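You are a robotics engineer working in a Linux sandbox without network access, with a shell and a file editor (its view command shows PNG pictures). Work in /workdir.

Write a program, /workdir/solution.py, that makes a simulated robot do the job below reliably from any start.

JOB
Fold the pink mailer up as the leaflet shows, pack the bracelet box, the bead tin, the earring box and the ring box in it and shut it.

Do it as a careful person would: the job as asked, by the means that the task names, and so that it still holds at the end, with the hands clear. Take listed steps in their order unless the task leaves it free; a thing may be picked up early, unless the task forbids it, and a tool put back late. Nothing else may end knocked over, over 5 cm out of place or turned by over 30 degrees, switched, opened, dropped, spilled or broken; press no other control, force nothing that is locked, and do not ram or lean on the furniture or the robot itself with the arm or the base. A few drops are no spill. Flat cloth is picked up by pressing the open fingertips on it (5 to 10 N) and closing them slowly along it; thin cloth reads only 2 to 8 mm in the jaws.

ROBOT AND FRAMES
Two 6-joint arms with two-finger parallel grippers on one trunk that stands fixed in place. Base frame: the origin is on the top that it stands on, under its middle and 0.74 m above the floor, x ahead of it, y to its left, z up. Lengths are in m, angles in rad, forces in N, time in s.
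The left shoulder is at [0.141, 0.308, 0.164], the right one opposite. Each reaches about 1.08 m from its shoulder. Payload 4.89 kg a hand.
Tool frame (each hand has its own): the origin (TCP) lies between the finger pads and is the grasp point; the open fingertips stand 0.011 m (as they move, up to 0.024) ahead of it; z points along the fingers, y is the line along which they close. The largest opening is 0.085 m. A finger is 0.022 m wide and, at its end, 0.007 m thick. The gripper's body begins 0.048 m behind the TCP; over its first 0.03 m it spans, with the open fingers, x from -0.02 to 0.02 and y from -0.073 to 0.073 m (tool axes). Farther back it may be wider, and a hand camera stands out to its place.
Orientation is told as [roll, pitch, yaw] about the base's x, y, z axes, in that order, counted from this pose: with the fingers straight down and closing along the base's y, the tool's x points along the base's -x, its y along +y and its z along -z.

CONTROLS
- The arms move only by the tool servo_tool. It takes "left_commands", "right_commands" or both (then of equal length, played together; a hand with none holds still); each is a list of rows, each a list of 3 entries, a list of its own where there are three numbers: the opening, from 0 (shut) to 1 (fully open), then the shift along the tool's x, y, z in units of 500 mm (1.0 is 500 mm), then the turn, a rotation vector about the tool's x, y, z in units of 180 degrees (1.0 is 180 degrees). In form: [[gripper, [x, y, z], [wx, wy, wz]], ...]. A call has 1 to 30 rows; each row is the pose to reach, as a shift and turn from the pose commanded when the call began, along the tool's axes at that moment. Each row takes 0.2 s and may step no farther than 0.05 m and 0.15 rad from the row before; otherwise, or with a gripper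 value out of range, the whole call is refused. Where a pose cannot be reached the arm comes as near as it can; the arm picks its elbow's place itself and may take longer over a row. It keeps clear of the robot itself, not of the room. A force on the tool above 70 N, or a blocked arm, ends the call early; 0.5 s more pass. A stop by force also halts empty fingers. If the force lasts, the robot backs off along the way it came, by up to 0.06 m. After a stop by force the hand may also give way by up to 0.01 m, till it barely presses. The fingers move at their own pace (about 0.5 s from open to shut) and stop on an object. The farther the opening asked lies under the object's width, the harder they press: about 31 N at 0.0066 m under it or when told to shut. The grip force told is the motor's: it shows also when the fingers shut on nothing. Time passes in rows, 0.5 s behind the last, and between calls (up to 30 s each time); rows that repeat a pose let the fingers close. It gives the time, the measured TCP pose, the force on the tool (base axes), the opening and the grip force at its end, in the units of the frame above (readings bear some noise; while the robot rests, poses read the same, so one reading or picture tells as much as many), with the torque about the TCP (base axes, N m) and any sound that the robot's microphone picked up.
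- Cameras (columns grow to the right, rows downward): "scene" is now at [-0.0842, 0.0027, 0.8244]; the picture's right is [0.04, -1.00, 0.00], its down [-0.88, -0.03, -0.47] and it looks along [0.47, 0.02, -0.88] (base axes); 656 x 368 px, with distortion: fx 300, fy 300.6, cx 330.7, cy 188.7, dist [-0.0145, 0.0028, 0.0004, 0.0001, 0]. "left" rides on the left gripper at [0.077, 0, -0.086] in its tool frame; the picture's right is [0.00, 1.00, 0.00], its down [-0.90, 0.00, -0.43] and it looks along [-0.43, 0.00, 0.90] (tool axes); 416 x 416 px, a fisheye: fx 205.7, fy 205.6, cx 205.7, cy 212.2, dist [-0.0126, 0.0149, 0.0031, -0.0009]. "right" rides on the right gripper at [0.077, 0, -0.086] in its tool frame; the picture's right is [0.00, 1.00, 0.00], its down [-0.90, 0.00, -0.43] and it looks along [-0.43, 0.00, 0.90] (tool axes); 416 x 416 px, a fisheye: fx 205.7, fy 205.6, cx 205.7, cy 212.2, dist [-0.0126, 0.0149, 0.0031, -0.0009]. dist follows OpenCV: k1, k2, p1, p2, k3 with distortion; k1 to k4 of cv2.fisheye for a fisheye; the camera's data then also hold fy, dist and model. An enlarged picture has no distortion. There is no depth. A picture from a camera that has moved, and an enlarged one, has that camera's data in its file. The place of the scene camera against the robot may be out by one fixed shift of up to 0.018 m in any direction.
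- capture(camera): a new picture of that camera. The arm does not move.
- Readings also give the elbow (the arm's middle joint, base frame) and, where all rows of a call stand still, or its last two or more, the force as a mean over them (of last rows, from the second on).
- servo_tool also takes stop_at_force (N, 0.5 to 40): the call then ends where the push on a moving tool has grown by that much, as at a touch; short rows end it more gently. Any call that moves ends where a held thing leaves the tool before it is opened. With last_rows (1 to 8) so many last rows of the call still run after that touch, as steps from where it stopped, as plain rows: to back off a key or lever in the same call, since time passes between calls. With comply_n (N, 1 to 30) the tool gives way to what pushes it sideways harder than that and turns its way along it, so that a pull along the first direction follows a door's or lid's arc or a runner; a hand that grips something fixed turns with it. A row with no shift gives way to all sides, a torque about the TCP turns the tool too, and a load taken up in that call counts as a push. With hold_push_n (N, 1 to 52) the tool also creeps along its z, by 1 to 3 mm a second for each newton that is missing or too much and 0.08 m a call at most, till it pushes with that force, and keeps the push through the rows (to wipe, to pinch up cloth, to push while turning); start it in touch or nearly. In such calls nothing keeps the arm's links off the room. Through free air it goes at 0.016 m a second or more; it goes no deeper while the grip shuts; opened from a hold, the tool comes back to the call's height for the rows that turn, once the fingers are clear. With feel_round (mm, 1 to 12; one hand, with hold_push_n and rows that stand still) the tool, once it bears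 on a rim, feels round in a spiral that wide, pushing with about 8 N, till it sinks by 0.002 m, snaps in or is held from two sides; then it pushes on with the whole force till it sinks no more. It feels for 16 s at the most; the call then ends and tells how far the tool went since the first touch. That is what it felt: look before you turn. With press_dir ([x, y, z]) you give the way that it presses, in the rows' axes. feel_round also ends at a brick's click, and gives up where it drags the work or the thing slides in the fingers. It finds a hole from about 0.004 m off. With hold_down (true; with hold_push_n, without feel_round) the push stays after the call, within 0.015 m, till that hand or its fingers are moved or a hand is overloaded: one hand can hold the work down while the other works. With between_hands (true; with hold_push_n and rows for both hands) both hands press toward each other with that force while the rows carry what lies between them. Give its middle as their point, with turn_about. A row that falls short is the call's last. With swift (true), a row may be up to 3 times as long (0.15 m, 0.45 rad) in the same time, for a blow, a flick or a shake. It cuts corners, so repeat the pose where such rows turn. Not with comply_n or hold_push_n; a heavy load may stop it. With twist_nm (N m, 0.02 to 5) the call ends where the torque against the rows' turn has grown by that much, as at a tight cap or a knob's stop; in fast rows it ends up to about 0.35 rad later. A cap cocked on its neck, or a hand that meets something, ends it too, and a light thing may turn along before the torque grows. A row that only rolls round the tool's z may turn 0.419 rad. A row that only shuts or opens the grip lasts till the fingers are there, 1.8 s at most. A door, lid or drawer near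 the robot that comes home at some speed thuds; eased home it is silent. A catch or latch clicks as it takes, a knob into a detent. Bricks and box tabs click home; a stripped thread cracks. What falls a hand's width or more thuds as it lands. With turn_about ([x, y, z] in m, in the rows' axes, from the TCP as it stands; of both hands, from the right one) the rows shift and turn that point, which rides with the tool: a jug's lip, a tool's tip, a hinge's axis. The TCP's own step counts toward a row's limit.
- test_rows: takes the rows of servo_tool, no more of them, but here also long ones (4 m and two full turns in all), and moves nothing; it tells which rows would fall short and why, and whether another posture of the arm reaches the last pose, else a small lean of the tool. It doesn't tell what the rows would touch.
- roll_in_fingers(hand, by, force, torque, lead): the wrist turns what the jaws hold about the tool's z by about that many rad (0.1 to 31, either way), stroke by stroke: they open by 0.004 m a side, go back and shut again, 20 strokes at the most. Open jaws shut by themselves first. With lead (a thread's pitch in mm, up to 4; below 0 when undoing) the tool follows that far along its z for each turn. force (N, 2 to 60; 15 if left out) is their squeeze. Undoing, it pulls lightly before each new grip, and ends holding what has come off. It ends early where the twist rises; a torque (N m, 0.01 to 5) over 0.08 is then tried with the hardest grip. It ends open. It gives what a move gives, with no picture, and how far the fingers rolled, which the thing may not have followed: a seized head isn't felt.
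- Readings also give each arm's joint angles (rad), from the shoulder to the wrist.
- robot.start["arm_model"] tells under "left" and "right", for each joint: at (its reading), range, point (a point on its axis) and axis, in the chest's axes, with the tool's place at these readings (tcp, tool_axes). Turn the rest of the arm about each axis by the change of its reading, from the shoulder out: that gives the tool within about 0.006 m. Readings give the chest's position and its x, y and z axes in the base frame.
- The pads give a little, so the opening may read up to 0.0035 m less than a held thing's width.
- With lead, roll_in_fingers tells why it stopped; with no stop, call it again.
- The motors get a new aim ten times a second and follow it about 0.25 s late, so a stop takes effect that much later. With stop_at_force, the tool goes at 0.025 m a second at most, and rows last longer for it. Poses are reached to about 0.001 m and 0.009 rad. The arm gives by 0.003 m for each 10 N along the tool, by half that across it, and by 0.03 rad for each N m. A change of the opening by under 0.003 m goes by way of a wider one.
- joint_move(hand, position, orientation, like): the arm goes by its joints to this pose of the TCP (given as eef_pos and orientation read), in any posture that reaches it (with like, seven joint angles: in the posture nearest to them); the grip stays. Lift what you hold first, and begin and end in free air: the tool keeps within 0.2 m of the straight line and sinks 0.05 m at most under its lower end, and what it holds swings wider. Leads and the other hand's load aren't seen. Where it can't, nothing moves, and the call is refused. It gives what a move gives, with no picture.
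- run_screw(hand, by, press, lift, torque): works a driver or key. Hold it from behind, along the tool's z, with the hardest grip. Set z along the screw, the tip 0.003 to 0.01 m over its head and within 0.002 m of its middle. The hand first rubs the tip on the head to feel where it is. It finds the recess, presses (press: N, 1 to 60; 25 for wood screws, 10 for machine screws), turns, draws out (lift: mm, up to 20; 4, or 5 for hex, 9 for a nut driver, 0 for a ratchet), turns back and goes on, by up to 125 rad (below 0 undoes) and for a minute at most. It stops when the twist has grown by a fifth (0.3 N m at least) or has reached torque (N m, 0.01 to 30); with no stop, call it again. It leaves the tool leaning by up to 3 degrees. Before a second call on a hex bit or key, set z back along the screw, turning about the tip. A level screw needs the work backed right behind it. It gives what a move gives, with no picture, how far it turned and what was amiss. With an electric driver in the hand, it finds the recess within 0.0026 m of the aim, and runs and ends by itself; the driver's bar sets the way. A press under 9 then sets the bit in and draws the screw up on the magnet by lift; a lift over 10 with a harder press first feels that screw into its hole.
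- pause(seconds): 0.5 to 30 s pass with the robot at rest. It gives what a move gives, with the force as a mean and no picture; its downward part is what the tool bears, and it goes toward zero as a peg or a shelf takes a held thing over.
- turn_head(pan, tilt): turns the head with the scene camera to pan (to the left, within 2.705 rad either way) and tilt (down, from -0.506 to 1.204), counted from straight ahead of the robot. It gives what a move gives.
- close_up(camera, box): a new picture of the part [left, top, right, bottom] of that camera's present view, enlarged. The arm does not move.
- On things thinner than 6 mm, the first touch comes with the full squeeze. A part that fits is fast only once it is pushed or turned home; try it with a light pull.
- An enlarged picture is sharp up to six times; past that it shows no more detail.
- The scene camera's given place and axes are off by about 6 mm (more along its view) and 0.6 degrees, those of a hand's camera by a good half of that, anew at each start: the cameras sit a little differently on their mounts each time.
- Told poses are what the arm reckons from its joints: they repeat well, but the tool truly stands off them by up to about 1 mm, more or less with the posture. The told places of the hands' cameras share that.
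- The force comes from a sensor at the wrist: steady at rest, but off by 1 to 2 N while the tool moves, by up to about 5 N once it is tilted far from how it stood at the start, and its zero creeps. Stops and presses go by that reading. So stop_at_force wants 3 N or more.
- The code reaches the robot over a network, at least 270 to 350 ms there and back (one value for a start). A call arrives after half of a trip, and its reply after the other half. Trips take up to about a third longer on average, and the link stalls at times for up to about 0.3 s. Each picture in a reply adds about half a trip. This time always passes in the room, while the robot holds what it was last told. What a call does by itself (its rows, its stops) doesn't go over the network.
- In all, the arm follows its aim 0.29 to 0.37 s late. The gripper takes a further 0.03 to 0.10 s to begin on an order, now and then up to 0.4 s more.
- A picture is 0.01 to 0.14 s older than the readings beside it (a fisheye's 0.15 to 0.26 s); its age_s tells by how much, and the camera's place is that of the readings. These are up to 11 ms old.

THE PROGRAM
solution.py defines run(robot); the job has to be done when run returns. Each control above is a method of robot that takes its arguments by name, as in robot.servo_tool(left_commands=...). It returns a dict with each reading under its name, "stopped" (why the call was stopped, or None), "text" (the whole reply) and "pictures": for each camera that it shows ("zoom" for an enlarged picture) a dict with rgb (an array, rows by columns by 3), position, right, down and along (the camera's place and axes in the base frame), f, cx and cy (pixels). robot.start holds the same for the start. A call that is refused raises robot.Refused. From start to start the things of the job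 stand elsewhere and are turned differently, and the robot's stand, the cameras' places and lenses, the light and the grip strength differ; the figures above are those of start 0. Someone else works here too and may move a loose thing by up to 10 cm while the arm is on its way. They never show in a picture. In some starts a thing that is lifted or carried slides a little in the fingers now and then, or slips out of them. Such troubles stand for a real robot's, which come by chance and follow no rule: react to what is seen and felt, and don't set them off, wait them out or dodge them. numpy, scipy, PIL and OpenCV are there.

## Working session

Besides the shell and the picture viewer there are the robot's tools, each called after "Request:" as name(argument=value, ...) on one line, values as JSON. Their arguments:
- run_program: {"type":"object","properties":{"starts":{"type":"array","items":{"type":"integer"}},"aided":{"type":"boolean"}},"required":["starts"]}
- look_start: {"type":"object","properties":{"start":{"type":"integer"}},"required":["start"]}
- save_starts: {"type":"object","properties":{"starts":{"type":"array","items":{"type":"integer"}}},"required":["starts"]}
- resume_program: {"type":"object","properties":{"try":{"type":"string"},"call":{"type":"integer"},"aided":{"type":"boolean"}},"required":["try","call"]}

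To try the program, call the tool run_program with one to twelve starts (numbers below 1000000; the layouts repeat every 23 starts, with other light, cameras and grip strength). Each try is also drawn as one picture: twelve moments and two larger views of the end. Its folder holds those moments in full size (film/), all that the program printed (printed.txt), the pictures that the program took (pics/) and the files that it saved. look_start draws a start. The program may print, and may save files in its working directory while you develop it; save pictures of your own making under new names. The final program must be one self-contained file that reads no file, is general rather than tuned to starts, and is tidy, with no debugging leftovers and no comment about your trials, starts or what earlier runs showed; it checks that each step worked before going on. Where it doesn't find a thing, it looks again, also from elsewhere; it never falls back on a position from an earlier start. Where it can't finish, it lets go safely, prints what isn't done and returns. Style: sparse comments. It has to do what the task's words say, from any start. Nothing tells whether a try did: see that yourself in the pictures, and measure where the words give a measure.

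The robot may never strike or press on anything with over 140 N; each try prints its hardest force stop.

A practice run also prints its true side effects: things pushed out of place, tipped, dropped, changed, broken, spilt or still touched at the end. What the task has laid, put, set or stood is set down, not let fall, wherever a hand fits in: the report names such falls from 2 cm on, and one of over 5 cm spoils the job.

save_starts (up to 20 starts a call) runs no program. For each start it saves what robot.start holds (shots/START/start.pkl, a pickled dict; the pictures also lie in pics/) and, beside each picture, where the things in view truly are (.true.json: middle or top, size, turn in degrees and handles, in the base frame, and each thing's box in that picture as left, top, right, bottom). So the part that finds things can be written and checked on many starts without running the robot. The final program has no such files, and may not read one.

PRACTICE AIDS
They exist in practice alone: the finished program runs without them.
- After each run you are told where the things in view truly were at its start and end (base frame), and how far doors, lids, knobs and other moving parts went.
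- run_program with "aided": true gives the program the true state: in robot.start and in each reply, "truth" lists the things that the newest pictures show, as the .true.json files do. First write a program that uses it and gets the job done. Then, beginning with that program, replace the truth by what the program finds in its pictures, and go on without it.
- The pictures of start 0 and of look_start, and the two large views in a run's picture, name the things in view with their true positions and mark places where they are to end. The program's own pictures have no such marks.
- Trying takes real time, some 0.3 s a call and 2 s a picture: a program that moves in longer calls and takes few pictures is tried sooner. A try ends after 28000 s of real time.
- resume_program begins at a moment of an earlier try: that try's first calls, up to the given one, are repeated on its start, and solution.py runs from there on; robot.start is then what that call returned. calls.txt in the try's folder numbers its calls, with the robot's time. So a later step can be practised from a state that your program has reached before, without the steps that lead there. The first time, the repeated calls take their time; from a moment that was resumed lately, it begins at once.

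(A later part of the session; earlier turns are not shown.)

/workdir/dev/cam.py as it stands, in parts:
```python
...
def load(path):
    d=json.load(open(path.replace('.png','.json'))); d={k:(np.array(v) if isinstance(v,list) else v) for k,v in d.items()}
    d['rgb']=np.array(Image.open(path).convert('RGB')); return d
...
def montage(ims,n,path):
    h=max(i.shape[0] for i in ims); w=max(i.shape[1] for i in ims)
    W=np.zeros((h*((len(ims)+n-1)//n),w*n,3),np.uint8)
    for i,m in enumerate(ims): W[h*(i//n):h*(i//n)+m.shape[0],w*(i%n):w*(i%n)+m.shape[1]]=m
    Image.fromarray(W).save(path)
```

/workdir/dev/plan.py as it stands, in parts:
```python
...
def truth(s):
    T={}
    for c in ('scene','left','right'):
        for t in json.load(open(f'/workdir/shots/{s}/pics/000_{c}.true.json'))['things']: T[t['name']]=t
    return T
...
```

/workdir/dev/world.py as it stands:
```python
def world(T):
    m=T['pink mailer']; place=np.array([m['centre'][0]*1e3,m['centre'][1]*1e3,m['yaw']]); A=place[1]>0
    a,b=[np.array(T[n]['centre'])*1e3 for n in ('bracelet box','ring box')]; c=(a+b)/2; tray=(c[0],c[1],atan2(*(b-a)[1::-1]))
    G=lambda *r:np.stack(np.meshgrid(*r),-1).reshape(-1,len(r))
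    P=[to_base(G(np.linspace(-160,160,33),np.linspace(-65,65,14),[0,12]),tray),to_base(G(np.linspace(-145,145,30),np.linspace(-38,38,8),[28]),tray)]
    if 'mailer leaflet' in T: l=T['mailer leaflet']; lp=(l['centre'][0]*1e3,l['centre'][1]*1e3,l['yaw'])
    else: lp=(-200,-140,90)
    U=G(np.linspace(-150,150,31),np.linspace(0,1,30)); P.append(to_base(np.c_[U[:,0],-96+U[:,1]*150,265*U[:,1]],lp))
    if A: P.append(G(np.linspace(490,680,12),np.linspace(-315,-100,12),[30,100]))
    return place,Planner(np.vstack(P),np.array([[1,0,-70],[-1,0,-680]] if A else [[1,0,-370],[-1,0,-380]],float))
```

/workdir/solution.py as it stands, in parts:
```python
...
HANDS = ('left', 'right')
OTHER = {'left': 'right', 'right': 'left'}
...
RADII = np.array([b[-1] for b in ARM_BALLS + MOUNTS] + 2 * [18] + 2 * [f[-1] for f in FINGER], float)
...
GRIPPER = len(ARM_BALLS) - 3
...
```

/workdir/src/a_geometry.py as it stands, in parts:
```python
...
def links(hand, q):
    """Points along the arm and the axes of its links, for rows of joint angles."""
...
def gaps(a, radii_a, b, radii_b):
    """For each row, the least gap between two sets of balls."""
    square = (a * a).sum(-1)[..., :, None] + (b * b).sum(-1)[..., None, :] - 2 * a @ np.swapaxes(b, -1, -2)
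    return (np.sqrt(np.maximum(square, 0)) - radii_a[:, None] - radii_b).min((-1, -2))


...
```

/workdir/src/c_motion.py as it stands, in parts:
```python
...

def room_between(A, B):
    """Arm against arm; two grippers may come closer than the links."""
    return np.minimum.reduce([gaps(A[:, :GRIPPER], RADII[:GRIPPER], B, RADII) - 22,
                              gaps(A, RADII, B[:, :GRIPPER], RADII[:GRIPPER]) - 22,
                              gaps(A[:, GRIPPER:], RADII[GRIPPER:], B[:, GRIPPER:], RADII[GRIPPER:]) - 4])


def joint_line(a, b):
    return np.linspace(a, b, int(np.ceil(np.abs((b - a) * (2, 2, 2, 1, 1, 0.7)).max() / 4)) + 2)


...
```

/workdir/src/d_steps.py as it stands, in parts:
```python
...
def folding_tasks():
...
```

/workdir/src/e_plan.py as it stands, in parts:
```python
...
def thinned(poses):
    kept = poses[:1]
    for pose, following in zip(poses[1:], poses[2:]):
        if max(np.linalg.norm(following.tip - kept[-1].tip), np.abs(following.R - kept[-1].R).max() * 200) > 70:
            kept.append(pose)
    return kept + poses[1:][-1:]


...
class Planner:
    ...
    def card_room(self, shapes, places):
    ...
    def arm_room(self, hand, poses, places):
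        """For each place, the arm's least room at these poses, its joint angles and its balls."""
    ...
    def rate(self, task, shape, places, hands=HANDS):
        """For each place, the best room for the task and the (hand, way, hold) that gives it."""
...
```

```bash
cd /workdir && cat dev/x.py dev/lt.py dev/lrun.py dev/mk.sh dev/last.sh dev/py dev/cam.py; cat dev/o1.py dev/r1.py
```

```text
# ---- practice harness
import time, pickle
LOG=open('log.txt','w')
def log(*a): print(*a,file=LOG,flush=True)
np.set_printoptions(precision=1,suppress=True,linewidth=200)
RESUME=None
NAMES={'front wall':'front','back wall':'back','lid':'lid','tuck flap':'tuck'}
for _n,_s in (('right',1),('left',-1)):
    for _a,_b in (('front ear','front ear'),('back ear','back ear'),('lid wing','wing'),('outer wall','outer'),('wall top','top'),('inner wall','inner')): NAMES[_n+' '+_a]=(_b,_s)
class Bot(Arms):
    hook=None
    def __init__(s,robot):
        s.n=0; s.T={}; s.t0=time.time(); s.states={}; s.angles={}; s.texts=[]; s.robot=robot; s.moved=HANDS; s.seen={}
        if RESUME:
            st=pickle.loads(RESUME); s.n=st['n']; s.T=st['T']; s.angles=st['angles']; s.reply=st['reply']; s.random=np.random.default_rng(0)
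            s.aim={h:Pose(*v) for h,v in st['aim'].items()}; s.place=st['place']; s.note(robot.start)
        else: Arms.__init__(s,robot); s.note(robot.start); s.fix()
    def call(s,c,**kw):
        r=Arms.call(s,c,**kw); s.n+=1; s.note(r); s.texts.append(r['text']); return r
    def note(s,r):
        s.seen={t['name']:t for t in r.get('truth',[])}; s.T.update(s.seen)
        for n,t in s.seen.items():
            if 'now' in t: s.angles[NAMES[n[12:]]]=t['now']
    def true(s): m=s.T['pink mailer']; return np.array([m['centre'][0]*1000,m['centre'][1]*1000,m['yaw']])
    def fix(s): s.place=s.true()
    def show(s,tag=''):
        ab=lambda n:''.join(w[0] for w in n.split()[2:]); m=s.T['pink mailer']; t=s.true()
        log(s.n,tag,'t%.0f/%.0f'%(s.reply['clock'],time.time()-s.t0),'[%.0f %.0f %.0f %.0f]'%(*to_local(np.array(m['centre'])*1000,s.place),wrap(t[2]-s.place[2])),m.get('tilt') or '',
            ' '.join('%s=%.0f'%(ab(n),t['now']) for n,t in sorted(s.seen.items()) if 'now' in t and abs(t['now']-s.said.get(n,0))>1.5),
            '|',*['%s%s F%s'%(h[0],np.round(s.pose(h).seen_from(s.place).tip).astype(int),np.round(s.force(h)@rz(s.place[2]),1)) for h in s.moved])
        for n,t in s.seen.items():
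            if 'now' in t and abs(t['now']-s.said.get(n,0))>1.5: s.said[n]=t['now']
        for l in dict.fromkeys('\n'.join(s.texts).split('\n')):
            if l and not l.startswith(('clock','left_','right_','chest','head','left joints','right joints','stops so')): log('    >',l[:190])
        s.texts=[]
        s.states[s.n]=dict(n=s.n,T=dict(s.T),angles=dict(s.angles),place=s.place,reply={k:v for k,v in s.reply.items() if k not in('pictures','truth')},aim={h:(p.tip,p.R,p.opening) for h,p in s.aim.items()}); pickle.dump(s.states,open('states.pkl','wb'))
        if s.hook: s.hook(tag)
    said={}
    def go(s,tag,step=40,turn=8,left=None,right=None,**kw):
        P={h:in_steps([s.aim[h]]+[p.placed(s.place) for p in w],step,turn) for h,w in (('left',left),('right',right)) if w}; s.moved=list(P)
        for h in P:
            q=joints(h,P[h]); B=balls(h,q,np.array([p.opening for p in P[h]])); r=own_room(h,q,B).min(),room_between(B,s.balls(OTHER[h])).min() if len(P)==1 else 99
            if min(r)<0: log('    tight',tag,h,'own %.0f other %.0f'%r)
        try: return s.play(P,**kw)
        finally: s.show(tag)
    def do(s,tag,h,poses,step=40,**kw): return s.go(tag,step,**{h:list(poses)},**kw)
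    def to(s,tag,h,pose,base=False):
        pts=to_base(surface(s.angles),s.place); s.moved=[h]
        try: s.travel(h,pose if base else pose.placed(s.place),cKDTree(np.vstack([pts]+s.extra)))
        finally: s.show(tag)
    extra=[]
    def park(s,h): s.to('park',h,Pose((380,400 if h=='left' else -400,330),tool(180),s.aim[h].opening),True)
    def here(s,h): return s.aim[h].seen_from(s.place)
    def wait(s,t,tag='wait'): s.call('pause',seconds=t); s.show(tag)
    def snap(s,cam): s.call('capture',camera=cam)
    def zoom(s,size=190,at=(0,0,60)):
        p=s.robot.start['pictures'].get('scene') if not RESUME else None
        if p is None: p=dict(position=[-0.0842,0.0027,0.8244],right=[0.04,-1,0],down=[-0.88,-0.03,-0.47],along=[0.47,0.02,-0.88],f=300,cx=330,cy=188)
        d=to_base(at,s.place)/1000-p['position']; z=d@p['along']; u,v=p['cx']+p['f']*(d@p['right'])/z,p['cy']+p['f']*(d@p['down'])/z
        s.call('close_up',camera='scene',box=[int(u-size/2),int(v-size*0.28),int(u+size/2),int(v+size*0.28)])
def run(robot,hook=None):
    b=Bot(robot); b.hook=hook
    try: script(b)
    except Failed as e: log('FAILED',e)
"""local op tests"""
import sys,time,pickle; sys.path.insert(0,'/workdir/dev')
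from sim import Sim; from cam import montage
import numpy as np, mujoco
exec(''.join(open('/workdir/'+f).read() for f in ['src/a_geometry.py','src/b_mailer.py','src/c_motion.py','src/d_steps.py','dev/x.py']))
import __main__
class L(Bot):
    def __init__(s,sim,tags=None,eye=(0.3,-0.4,0.3),quiet=False):
        s.said={}; s.sim=sim; s.ims=[]; s.eye=eye; s.tags=tags; s.quiet=quiet; s.lines=[]; Bot.__init__(s,sim)
    def show(s,tag=''):
        ab=lambda n:''.join(w[0] for w in n.split()[2:]); t=s.true(); m=s.T['pink mailer']
        l='%-8s [%.0f %.0f %.0f %.0f]%s '%(tag,*to_local(np.array(m['centre'])*1000,s.place),wrap(t[2]-s.place[2]),m['tilt'] or '')+' '.join('%s=%.0f'%(ab(n),t['now']) for n,t in sorted(s.seen.items()) if 'now' in t and abs(t['now']-s.said.get(n,0))>1.5)
        l+=' | '+' '.join('%.0f'%np.linalg.norm(s.force(h)) for h in s.moved)+' '+'; '.join(x for x in dict.fromkeys('\n'.join(s.texts).split('\n')) if x and x!='clock').replace('left ','l ').replace('right ','r ')[:150]; s.texts=[]
        for n,t in s.seen.items():
            if 'now' in t and abs(t['now']-s.said.get(n,0))>1.5: s.said[n]=t['now']
        s.lines.append(l)
        if not s.quiet: print(l)
        if s.tags and any(tag.startswith(x) for x in s.tags): s.ims.append(s.sim.view(s.eye,tag,at=(0.02,0.0,0.08),w=320,h=260,f=480))
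    def go(s,tag,step=40,turn=8,left=None,right=None,**kw):
        P={h:in_steps([s.aim[h]]+[p.placed(s.place) for p in w],step,turn) for h,w in (('left',left),('right',right)) if w}; s.moved=list(P)
        try: return s.play(P,**kw)
        finally: s.show(tag)
    def jump(s,h,p):
        p=p.placed(s.place); m,d,S=s.sim.m,s.sim.d,s.sim.S; a=m.joint(h).qposadr[0]
        d.qpos[a:a+3]=p.tcp/1000; d.qpos[a+3:a+7]=Rotation.from_matrix(p.R).as_quat(scalar_first=True); S['cmd'][h]=(p.tcp/1000,p.R); S['f'][h]=(p.tcp/1000,p.R.copy()); s.aim[h]=p; mujoco.mj_forward(m,d)
        s.play({h:[p]*2}); s.texts=[]
    def away(s,h): s.jump(h,Pose((0,600 if h=='left' else -600,500),tool(0)))
    def press(s,h,p): s.jump(h,p.at(8)); s.play({h:[q.placed(s.place) for q in (p.at(3),p.at(-2),p.at(-2))]})
    def way(s,tag,h,w,z=0.4):
        s.jump(h,w.poses[0])
        for i,(step,P) in enumerate(w.strokes): s.do('%s%d'%(tag,i),h,[p.shifted(z=z) for p in P],step)
        s.away(h)
    def pic(s,n=4): montage(s.ims,n,'/workdir/m1.png')
    def a(s,*k): return s.angles[k if len(k)>1 else k[0]]
def fresh(state=None,**k):
    sk={x:k.pop(x) for x in list(k) if x in('mu_pad','mu_card','mu_table','keep','stiff','hard')}
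    sim=Sim(12,mailer=(0.8,0,0),free=True,**sk)
    if state: sim.load(pickle.load(open('/tmp/%s.pkl'%state,'rb')))
    b=L(sim,**k); b.away('left'); b.away('right'); b.said={n:t['now'] for n,t in b.seen.items() if 'now' in t}; return b
def keep(b,name): b.away('left'); b.away('right'); pickle.dump(b.sim.save(),open('/tmp/%s.pkl'%name,'wb'))
import sys,time,glob; sys.path.insert(0,'/workdir/dev')
import sim; from sim import Sim; from cam import montage
def source(*fs): return ''.join(open('/workdir/'+f).read() for f in ['src/a_geometry.py','src/b_mailer.py','src/c_motion.py','dev/x.py']+['dev/'+f for f in fs])
def load(*fs):
    g={}; exec(compile(source(*fs),'prog','exec'),g); return g
def film(s,tags,eye=(0.4,-0.35,0.35),**k):
    ims=[]
    def hook(t):
        if tags is None or any(t.startswith(x) for x in tags): ims.append(s.view(eye,t,**k))
    return ims,hook
if __name__=='__main__':
    eye=eval(sys.argv[3]) if len(sys.argv)>3 else (0.15,-0.5,0.3)
    open('/workdir/solution.py','w').write(source(*sys.argv[1].split(',')))
    g=load(*sys.argv[1].split(',')); s=Sim(12); ims,hook=film(s,sys.argv[2].split(','),eye,at=(0.03,0.0,0.08),w=320,h=260,f=480)
    try: g['run'](s,hook)
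    finally:
        if ims: montage(ims,4,'/workdir/m1.png')
cd /workdir; python3 -c "
import sys; sys.path.insert(0,'dev'); from lrun import source
import pickle,glob
s=source(*'$1'.split(','))
if '$2':
    st=pickle.load(open(glob.glob('runs/$2*/states.pkl')[0],'rb'))[int('$3')]; s=s.replace('RESUME=None','RESUME=%r'%pickle.dumps(st))
open('solution.py','w').write(s)"
cd /workdir; date +%T; d=$(ls -d runs/* | tail -1); cat $d/log.txt | cut -c1-${1:-260}
#!/bin/bash
cd /workdir; PYTHONPATH=$PYTHONPATH:/workdir/dev OMP_NUM_THREADS=1 OPENBLAS_NUM_THREADS=1 exec python3 "$@"
import numpy as np, cv2, json, pickle
from PIL import Image
def load(path):
    d=json.load(open(path.replace('.png','.json'))); d={k:(np.array(v) if isinstance(v,list) else v) for k,v in d.items()}
    d['rgb']=np.array(Image.open(path).convert('RGB')); return d
def project(p,P):
    P=np.asarray(P,float); d=P-p['position']
    x=d@p['right']; y=d@p['down']; z=d@p['along']
    fy=p.get('fy',p['f']); k=p.get('dist')
    if p.get('model')=='fisheye':
        r=np.hypot(x,y)+1e-12; t=np.arctan2(r,z); t2=t*t
        s=t*(1+t2*(k[0]+t2*(k[1]+t2*(k[2]+t2*k[3]))))/r
        u,v=x*s,y*s
    else:
        z=np.where(z>1e-3,z,1e-3); u,v=x/z,y/z
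        if k is not None:
            r2=u*u+v*v; s=1+k[0]*r2+k[1]*r2*r2+k[4]*r2**3
            u,v=u*s+2*k[2]*u*v+k[3]*(r2+2*u*u), v*s+k[2]*(r2+2*v*v)+2*k[3]*u*v
    return np.stack([u*p['f']+p['cx'],v*fy+p['cy']],-1)
def topview(p,x0,x1,y0,y1,res=0.002,z=0.0,grid=0.1):
    xs=np.arange(x1,x0,-res); ys=np.arange(y1,y0,-res)
    X,Y=np.meshgrid(xs,ys,indexing='ij'); uv=project(p,np.stack([X,Y,np.full_like(X,z)],-1)).astype(np.float32)
    im=cv2.remap(p['rgb'],uv[...,0],uv[...,1],cv2.INTER_LINEAR)
    if grid:
        for gx in np.arange(np.ceil(x0/grid)*grid,x1,grid):
            for gy in np.arange(np.ceil(y0/grid)*grid,y1,grid):
                o=abs(gx)+abs(gy)<1e-6
                cv2.circle(im,(int(round((y1-gy)/res)),int(round((x1-gx)/res))),4 if o else 1,(255,0,0) if o else (255,255,0),-1)
    return im
def montage(ims,n,path):
    h=max(i.shape[0] for i in ims); w=max(i.shape[1] for i in ims)
    W=np.zeros((h*((len(ims)+n-1)//n),w*n,3),np.uint8)
    for i,m in enumerate(ims): W[h*(i//n):h*(i//n)+m.shape[0],w*(i%n):w*(i%n)+m.shape[1]]=m
    Image.fromarray(W).save(path)
def spun(W,a): return [p.placed((0,0,a)) for p in W]
def mirror(W,sx=1,sy=1): return [p.mirrored(sx,sy) for p in W]
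def face(u,z,lean=0,roll=0,yaw=0,w=51,v=0):
    R=ry(lean)@rz(yaw)@rx(roll)@tool(0)
    return Pose(np.array([u,v,z])+11*R[:,0],R,w)
def chain(hinge,lengths,angles):
    a=np.cumsum(angles); return hinge+np.dot(lengths,cos(a)),np.dot(lengths,sin(a))
def catch(E,d=1.2):
    s=lambda a:30*sin(a)
    W=[face(E+4,.3,0,0,3)]+2*[face(E+s(3)-d,.3,0,0,3)]+[face(E+s(3)-d-.1,.3+s(3),0,3,3)]+2*[face(E+s(3)-d-.3,.3+s(6),0,6,3)]
    return W+[face(E-d-.2,.3+s(6),0,6,0)]+2*[face(E+s(3)-d-.3,.3+s(6),0,6,-3)]
def follow(hinge,lengths,shapes):
    W=[]
    for *A,t in shapes:
        u,z=chain(hinge,lengths,A); W.append(face(u+1.57-6*sin(t),z-6*cos(t),t,0,-3))
    return W
def feel(b,W,T,E):
    out=T([face(0,0)])[0].placed(b.place).R[:,0]; b.do('low',W,T([face(E+1.57+2.5,.3,0,0,3)]*2),4); F0=b.force(W)
    for d in np.arange(1.7,-6,-0.8):
        b.do('feel',W,T([face(E+1.57+d,.3,0,0,3)])); f=(b.force(W)-F0)@out
        if f>1.2: log('edge',E+d+f/5); return E+d+f/5
    raise Failed('no edge')
def hold(b,H,p):
    b.to('to hold',H,p.at(110)); b.do('hold',H,[p.at(6)]); b.do('press',H,[p.at(-3)]*2,3)
def release(b,H): b.do('up',H,[b.here(H).at(110)])
OVER=[face(56,50,45),face(30,43,45),face(16,31,45)]
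def front(b,W,H):
    hold(b,H,Pose((0,40,0),tool(90),50)); S=lambda P:spun(P,-90)
    b.to('above',W,S([face(128,60)])[0]); b.do('down',W,S([face(128,3)]))
    E=feel(b,W,S,117.7); b.do('lift',W,S(catch(E)[1:]+follow(E-61.7,[60.5],[(10,3),(15,9),(20,15),(25,21),(30,25),(37,25),(45,25)])),10)
    b.do('over',W,S([face(78,42,35)]+OVER),10)
    b.do('off',W,S([face(50,55,45),face(120,100,25)]),25); release(b,H)
def back(b,W,H):
    hold(b,H,Pose((0,-30,0),tool(-90,15,-90),50)); S=lambda P:spun(P,90); arc=lambda r,a,t:face(56+r*cos(a),r*sin(a),t)
    b.to('above',W,S([face(296,60)])[0]); b.do('down',W,S([face(296,3)]))
    E=feel(b,W,S,284.6); b.do('catch',W,S(catch(E)[1:]),10)
    b.do('raise',W,S(follow(E-228.6,[62,109.6,57],[(0,0,14,3),(1,3,15,9),(4,6,16,15),(9,10,17,21),(16,15,17,25),(28,23,18,25),(42,33,19,25)])),15)
    b.do('swing',W,S([arc(212,a,30) for a in (72,82,93,104)]),25)
    b.do('drop',W,S([arc(212,a,30) for a in (85,65,52)]+[face(240,150,40),face(215,90,45),face(160,14,45)]),30)
    b.do('wedge',W,S([face(130,16,45),face(112,26,45),face(96,34,45)]),10)
    b.do('push',W,S([face(78,44,45),OVER[0]]),10)
    b.do('over',W,S(OVER[1:]),10)
    b.do('off',W,S([face(50,50,45),face(120,50,45),face(190,80,45),face(260,200,30)]),25); release(b,H)
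def on_front(x,cam,lean,w,r=27): return Pose((x,-56-r*sin(lean),0.9+r*cos(lean)),tool(cam,lean,-90),w)
def grab(b,H,x,cam,lean=12):
    b.to('to grab',H,on_front(x,cam,lean,36,110)); b.do('straddle',H,[on_front(x,cam,lean,36)],25); b.do('pinch',H,[on_front(x,cam,lean,0)]*3,10)
def carry(b,H,place):
    p=b.here(H); q=p.placed(place).seen_from(b.place); b.do('carry',H,[p.shifted(z=3),q.shifted(z=3),q],25,turn=6); log('true',b.true(),'aim',place); b.place=np.array(place,float)
def let_go(b,H):
    p=b.here(H).opened(30); b.do('let go',H,[p,p,p.shifted(*(-90*p.R[:,2]))],30)
def ear(b,W,sx,sy):
    M=lambda P:mirror(P,sx,sy); R=tool(0,40,0); R2=tool(-35,30,-35)
    b.to('to ear',W,M([Pose((190,95,70),R)])[0])
    b.do('ear0',W,M([Pose((150,95,25),R),Pose((118,95,15),R)]),25)
    b.do('ear1',W,M([Pose((112,60,15),R),Pose((104,25,15),R)]),12)
    b.do('ear2',W,M([Pose((78,18,17),R2),Pose((58,24,17),R2)]),12)
    b.do('off',W,M([Pose((100,5,20),R2),Pose((170,0,70),R)]),25)
def tilted(p,sx,a):
    c=np.array([-85.8*sx,0,0]); R=ry(-sx*a); return Pose(c+R@(p.tip-c),R@p.R,p.opening)
def side(b,W,H,sx):
    M=lambda P:mirror(P,sx); p=b.here(H); arc=lambda r,a,t:face(85.8+r*cos(a),r*sin(a),t)
    b.do('tilt',H,[tilted(p,sx,11)],turn=4)
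    b.to('to side',W,M([face(250,60,40)])[0]); b.do('under',W,M([face(230,20,42),face(196,18,42)]),20)
    b.do('untilt',H,[p],turn=4)
    b.do('raise',W,M([arc(112,a,t) for a,t in ((16,42),(24,45),(32,45))]),12)
    b.do('slide',W,M([arc(105,38,45),arc(97,42,45)]),12)
    b.do('swing',W,M([arc(97,a,42) for a in (55,68,80,92,103)]),12)
    b.do('off',W,M([arc(97,80,42),face(190,90,35)]),25)
def jaw(x,z,w,lean):
    """by the inner finger's pad tip"""
    return Pose(np.array([x,0,z])+w/2*ry(lean)@X,tool(-90,lean,0),w)
def roll(b,W,H,sx,up):
    M=lambda P:mirror(P,sx)
    b.to('to roll',W,M([jaw(215,75,50,25)])[0])
    b.do('roll1',W,M([jaw(165,62,50,25),jaw(120,76,50,25),jaw(75,78,50,25)]),15)
    b.do('roll2',W,M([jaw(50,72,42,25)]),8)
    b.do('upright',H,[up],turn=4)
    b.do('roll3',W,M([jaw(52,50,36,15)]),8)
    b.do('roll4',W,M([jaw(62,35,25,5)]),6)
    b.do('roll5',W,M([jaw(79,30,8,0)]+3*[Pose((83.3,0,30),tool(-90),0)]),6)
    b.do('open',W,M([Pose((83.3,0,30),tool(-90),25),Pose((83.3,0,100),tool(-90),25)]),20)
def script(b):
    if not RESUME: front(b,'left','right'); b.park('right')
    grab(b,'left',0,0); carry(b,'left',(290,-115,100)); let_go(b,'left'); b.fix()
    back(b,'right','left'); b.park('left')
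    grab(b,'right',-35,180)
    ear(b,'left',1,-1); ear(b,'left',1,1)
    b.do('lean',"right",[on_front(-35,180,18,0)],turn=4)
    side(b,'left','right',1); roll(b,'left','right',1,on_front(-35,180,2,0))
    b.park('left'); let_go(b,'right'); b.park('right'); b.zoom()
```

View /workdir/start0/pics/000_scene.png

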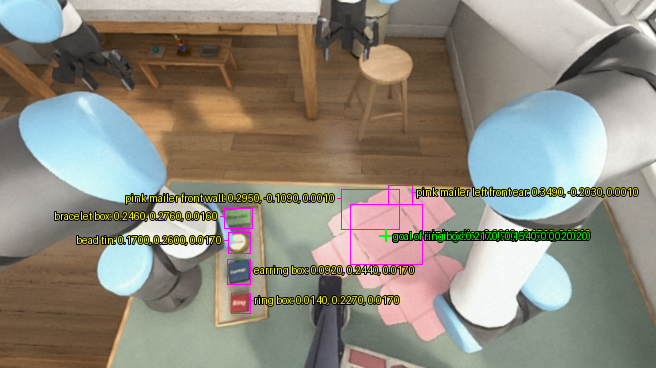

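```bash
cd /workdir && python3 - <<'E'
s=open('src/c_motion.py').read()
old=s[s.index('def room_between'):s.index('def joint_line')]
new='''def room_between(A, B):
    """Arm against arm; two grippers may come closer than the links."""
    inner, outer = np.s_[..., :GRIPPER, :], np.s_[..., GRIPPER:, :]
    return np.minimum.reduce([gaps(A[inner], RADII[:GRIPPER], B, RADII) - 22,
                              gaps(A[outer], RADII[GRIPPER:], B[inner], RADII[:GRIPPER]) - 22,
                              gaps(A[outer], RADII[GRIPPER:], B[outer], RADII[GRIPPER:]) - 4])


'''
open('src/c_motion.py','w').write(s.replace(old,new))
E
(timeout 500 dev/py dev/plan.py 12 0 4 > /tmp/p1.txt 2>&1 &) ; timeout 500 dev/py dev/plan.py 7 1 6 > /tmp/p2.txt 2>&1; sleep 2; cat /tmp/p1.txt /tmp/p2.txt
```

```text
12 [ 247 -132   93] fw:l01(25)
    carry l 3->[ 287 -152   93] l:r30(25) bw:r20(17) rfe:l01(25) rbe:l01(25) rsw:l01(25) lfe:r30(25) lbe:r20(20)
    carry l 3->[ 287 -152  113] lsw:r10(14) 32s
0 [ 221 -152  120] fw:l01(0)
    carry l 4->[ 281 -132  100] l:r30(17) bw:r20(14) rfe:l00(25) rbe:l00(25) rsw:l01(25) lfe:r00(25) lbe:r00(25)
    carry l 2->[ 281 -152  110] lsw:r11(22) 34s
4 [ 216 -151   66] fw:l42(25)
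    carry l 4->[ 276 -151   96] l:r30(25) bw:r20(13) rfe:l01(25) rbe:l01(25) rsw:l01(25) lfe:r30(25) lbe:r20(19)
    carry l 2->[ 276 -171  106] lsw:r11(25) 29s
7 [ 43 153 -78] fw:-00(-20)
    carry l 19->[223 213 102] l:l01(15) bw:l50(10)
    carry l 4->[263 253  72] rfe:l21(18) rbe:l20(13) rsw:l11(15) lfe:r01(22) lbe:r01(22) lsw:r01(22) 38s
1 [  56  175 -106] fw:l40(23)
    carry l 19->[156  95 -26] l:l21(17) bw:l31(20) rfe:r00(10) rbe:r00(10) rsw:r00(10)
    carry l 6->[256 175   4] lfe:l30(18) lbe:l20(25) lsw:l00(15) 18s
6 [ 98 136 -87] fw:-00(-20)
    carry l 19->[218 196  93] l:l00(13) bw:l50(5)
    carry l 4->[278 256  73] rfe:l00(16) rbe:l30(16) rsw:l10(16) lfe:r01(16) lbe:r01(16) lsw:r01(16) 68s
```

```bash
cd /workdir && cat > dev/d1.py <<'E'
from plan import *
for s in (1,3,5,6,7,9,10,11,13,15,17,18,20,21,0,2,4,8,12,14,16,19,22):
    place,P=world(truth(s)); t=folding_tasks()[0]; r,c=P.rate(t,{},place[None])
    print(s,place.astype(int),'rate %.0f'%r[0],'card %.0f'%P.card_room([{}]+t.shapes,place[None])[0],'flat %.0f'%P.card_room([{}],place[None])[0],
      *[h[0]+' '+' '.join('%.0f'%max(-99,P.arm_room(h,thinned(w.poses),place[None])[0][0]) for w in t.ways)+' H '+' '.join('%.0f'%max(-99,P.arm_room(OTHER[h],[p],place[None])[0][0]) for p in t.holds) for h in HANDS],sep=' | ')
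E
dev/py dev/d1.py
```

```text
1 | [  56  175 -106] | rate 23 | card 23 | flat 48 | l 10 10 10 10 43 43 43 43 -19 -19 -19 -19 H 62 13 39 62 | r -25 -50 -25 -50 -38 -64 -38 -64 -13 -41 -13 -41 H 60 11 43 22
3 | [ 41 151 -83] | rate -20 | card -36 | flat 47 | l 31 29 31 29 -8 -10 -8 -10 54 54 54 54 H 62 4 52 -40 | r -60 -68 -60 -68 -82 -82 -82 -82 -51 -67 -51 -67 H 29 8 56 -22
5 | [ 96 150 -95] | rate -20 | card -23 | flat 0 | l 33 33 33 33 5 6 5 6 2 2 2 2 H 62 40 62 -9 | r -45 -49 -45 -49 -72 -72 -72 -72 -7 -39 -7 -39 H 62 31 62 33
6 | [ 98 136 -87] | rate -20 | card -27 | flat -5 | l 15 15 15 15 -28 -28 -28 -28 34 34 34 34 H 62 40 62 -21 | r -73 -73 -73 -73 -74 -75 -74 -75 -32 -54 -32 -54 H 62 36 62 23
7 | [ 43 153 -78] | rate -20 | card -38 | flat 9 | l 20 20 20 20 -21 -21 -21 -21 58 58 58 58 H 62 9 60 -0 | r -59 -66 -59 -66 -68 -73 -68 -73 -57 -65 -57 -65 H 18 3 34 -32
9 | [ 45 180 -87] | rate -4 | card -4 | flat 42 | l 55 55 55 55 23 23 23 23 33 33 33 33 H 62 22 56 -23 | r -47 -71 -47 -71 -57 -68 -57 -68 -39 -76 -39 -76 H 20 -9 62 -22
10 | [ 45 178 -72] | rate -20 | card -23 | flat 14 | l 26 26 26 26 -17 -17 -17 -17 52 52 52 52 H 62 30 62 40 | r -55 -67 -55 -67 -70 -71 -70 -71 -55 -65 -55 -65 H -6 -19 42 -46
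11 | [ 94 168 -83] | rate -13 | card -13 | flat -4 | l 37 37 37 37 -6 -6 -6 -6 25 25 25 25 H 62 52 62 -5 | r -51 -60 -51 -60 -76 -76 -76 -76 -17 -55 -17 -55 H 42 7 62 -3
13 | [ 44 156 -96] | rate -9 | card -9 | flat 42 | l 55 55 55 55 16 25 16 25 26 26 26 26 H 57 2 42 44 | r -44 -75 -44 -75 -58 -68 -58 -68 -34 -66 -34 -66 H 53 16 49 6
15 | [ 74 153 -85] | rate -20 | card -34 | flat 10 | l 28 28 28 28 -15 -15 -15 -15 41 41 41 41 H 62 29 62 -30 | r -53 -62 -53 -62 -76 -73 -76 -73 -30 -65 -30 -65 H 46 14 62 -3
17 | [  71  172 -111] | rate 15 | card 15 | flat 15 | l -11 -11 -11 -11 23 23 23 23 -39 -39 -39 -39 H 62 20 42 62 | r -12 -40 -12 -40 -27 -54 -27 -54 1 -26 1 -26 H 62 20 42 42
18 | [ 78 163 -60] | rate -2 | card -2 | flat -2 | l -15 -15 -15 -15 -52 -52 -52 -52 22 22 22 22 H 62 45 62 38 | r -77 -77 -77 -77 -65 -65 -65 -65 -71 -69 -71 -69 H -8 -13 -3 -51
20 | [ 85 157 -73] | rate -13 | card -13 | flat 4 | l 4 4 4 4 -37 -37 -37 -37 45 45 45 45 H 62 43 62 56 | r -75 -75 -75 -75 -77 -77 -77 -77 -37 -71 -37 -71 H 24 4 61 -25
21 | [ 73 159 -81] | rate -20 | card -31 | flat -1 | l 24 24 24 24 -20 -20 -20 -20 43 43 43 43 H 62 32 62 -2 | r -55 -73 -55 -73 -73 -73 -73 -73 -34 -65 -34 -65 H 33 6 62 -15
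0 | [ 221 -152  120] | rate 0 | card 44 | flat 44 | l 62 62 62 62 62 62 62 62 62 62 62 62 H -78 0 -31 -99 | r -99 -99 62 62 8 -1 62 62 -48 -48 62 62 H 48 62 -10 39
2 | [ 246 -152   81] | rate 25 | card 36 | flat 36 | l 62 62 62 62 62 62 62 62 62 62 62 62 H 16 38 37 -44 | r 62 62 62 62 62 62 62 62 62 62 62 62 H -7 62 -3 19
4 | [ 216 -151   66] | rate 25 | card 31 | flat 31 | l 62 62 62 62 62 62 62 62 62 62 62 62 H 23 43 31 -4 | r 62 62 62 62 62 62 62 62 62 62 62 62 H -26 41 5 -31
8 | [ 234 -122   89] | rate -3 | card -3 | flat -3 | l 62 62 62 62 62 62 62 62 62 62 62 62 H 24 51 7 -33 | r 62 62 62 62 62 62 62 62 62 62 62 62 H -20 50 -11 10
12 | [ 247 -132   93] | rate 25 | card 58 | flat 58 | l 62 62 62 62 62 62 62 62 62 62 62 62 H 8 44 22 -51 | r 62 62 62 62 62 62 62 62 62 39 62 62 H -5 62 -13 35
14 | [ 221 -121   57] | rate 25 | card 49 | flat 49 | l 62 62 62 62 62 62 62 62 62 62 62 62 H -15 22 44 39 | r 62 62 62 62 62 62 62 62 62 62 62 62 H -15 22 37 -33
16 | [ 237 -131  103] | rate 25 | card 25 | flat 25 | l 62 62 62 62 62 62 62 62 62 62 62 62 H -16 33 20 -74 | r 62 40 62 62 62 62 62 62 20 4 62 62 H 3 60 -28 55
19 | [ 217 -123   87] | rate 10 | card 10 | flat 10 | l 62 62 62 62 62 62 62 62 62 62 62 62 H 27 47 -7 -31 | r 62 62 62 62 62 62 62 62 62 62 62 62 H -34 37 -21 -5
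22 | [ 217 -175   79] | rate 25 | card 25 | flat 25 | l 62 62 62 62 62 62 62 62 62 62 62 62 H -3 11 27 -67 | r 62 62 62 62 62 62 62 62 62 53 62 62 H -21 51 -25 17
```

```bash
cd /workdir && dev/py - <<'E'
from cam import *
ims=[]
for s in (7,6,3,18):
    p=load(f'shots/{s}/pics/000_scene.png'); im=cv2.resize(p['rgb'],None,fx=1.3,fy=1.3,interpolation=cv2.INTER_CUBIC); cv2.putText(im,str(s),(5,20),0,0.7,(255,255,0),2); ims.append(im)
montage(ims,2,'m1.png')
E
ls runs/003_start6 runs/003_start6/pics runs/003_start6/film
```

```text
runs/003_start6:
calls.txt
film
film.png
pics
printed.txt
solution.py

runs/003_start6/film:
00_0s.png
01_0s.png
02_0s.png
03_0s.png
04_0s.png
05_0s.png
06_4s.png
07_4s.png
08_4s.png
09_4s.png
10_4s.png
11_4s.png

runs/003_start6/pics:
000_left.json
000_left.png
000_right.json
000_right.png
000_scene.json
000_scene.png
001_zoom.json
001_zoom.png
002_zoom.json
002_zoom.png
003_zoom.json
003_zoom.png
004_zoom.json
004_zoom.png
005_zoom.json
005_zoom.png
006_zoom.json
006_zoom.png
007_zoom.json
007_zoom.png
008_zoom.json
008_zoom.png
```

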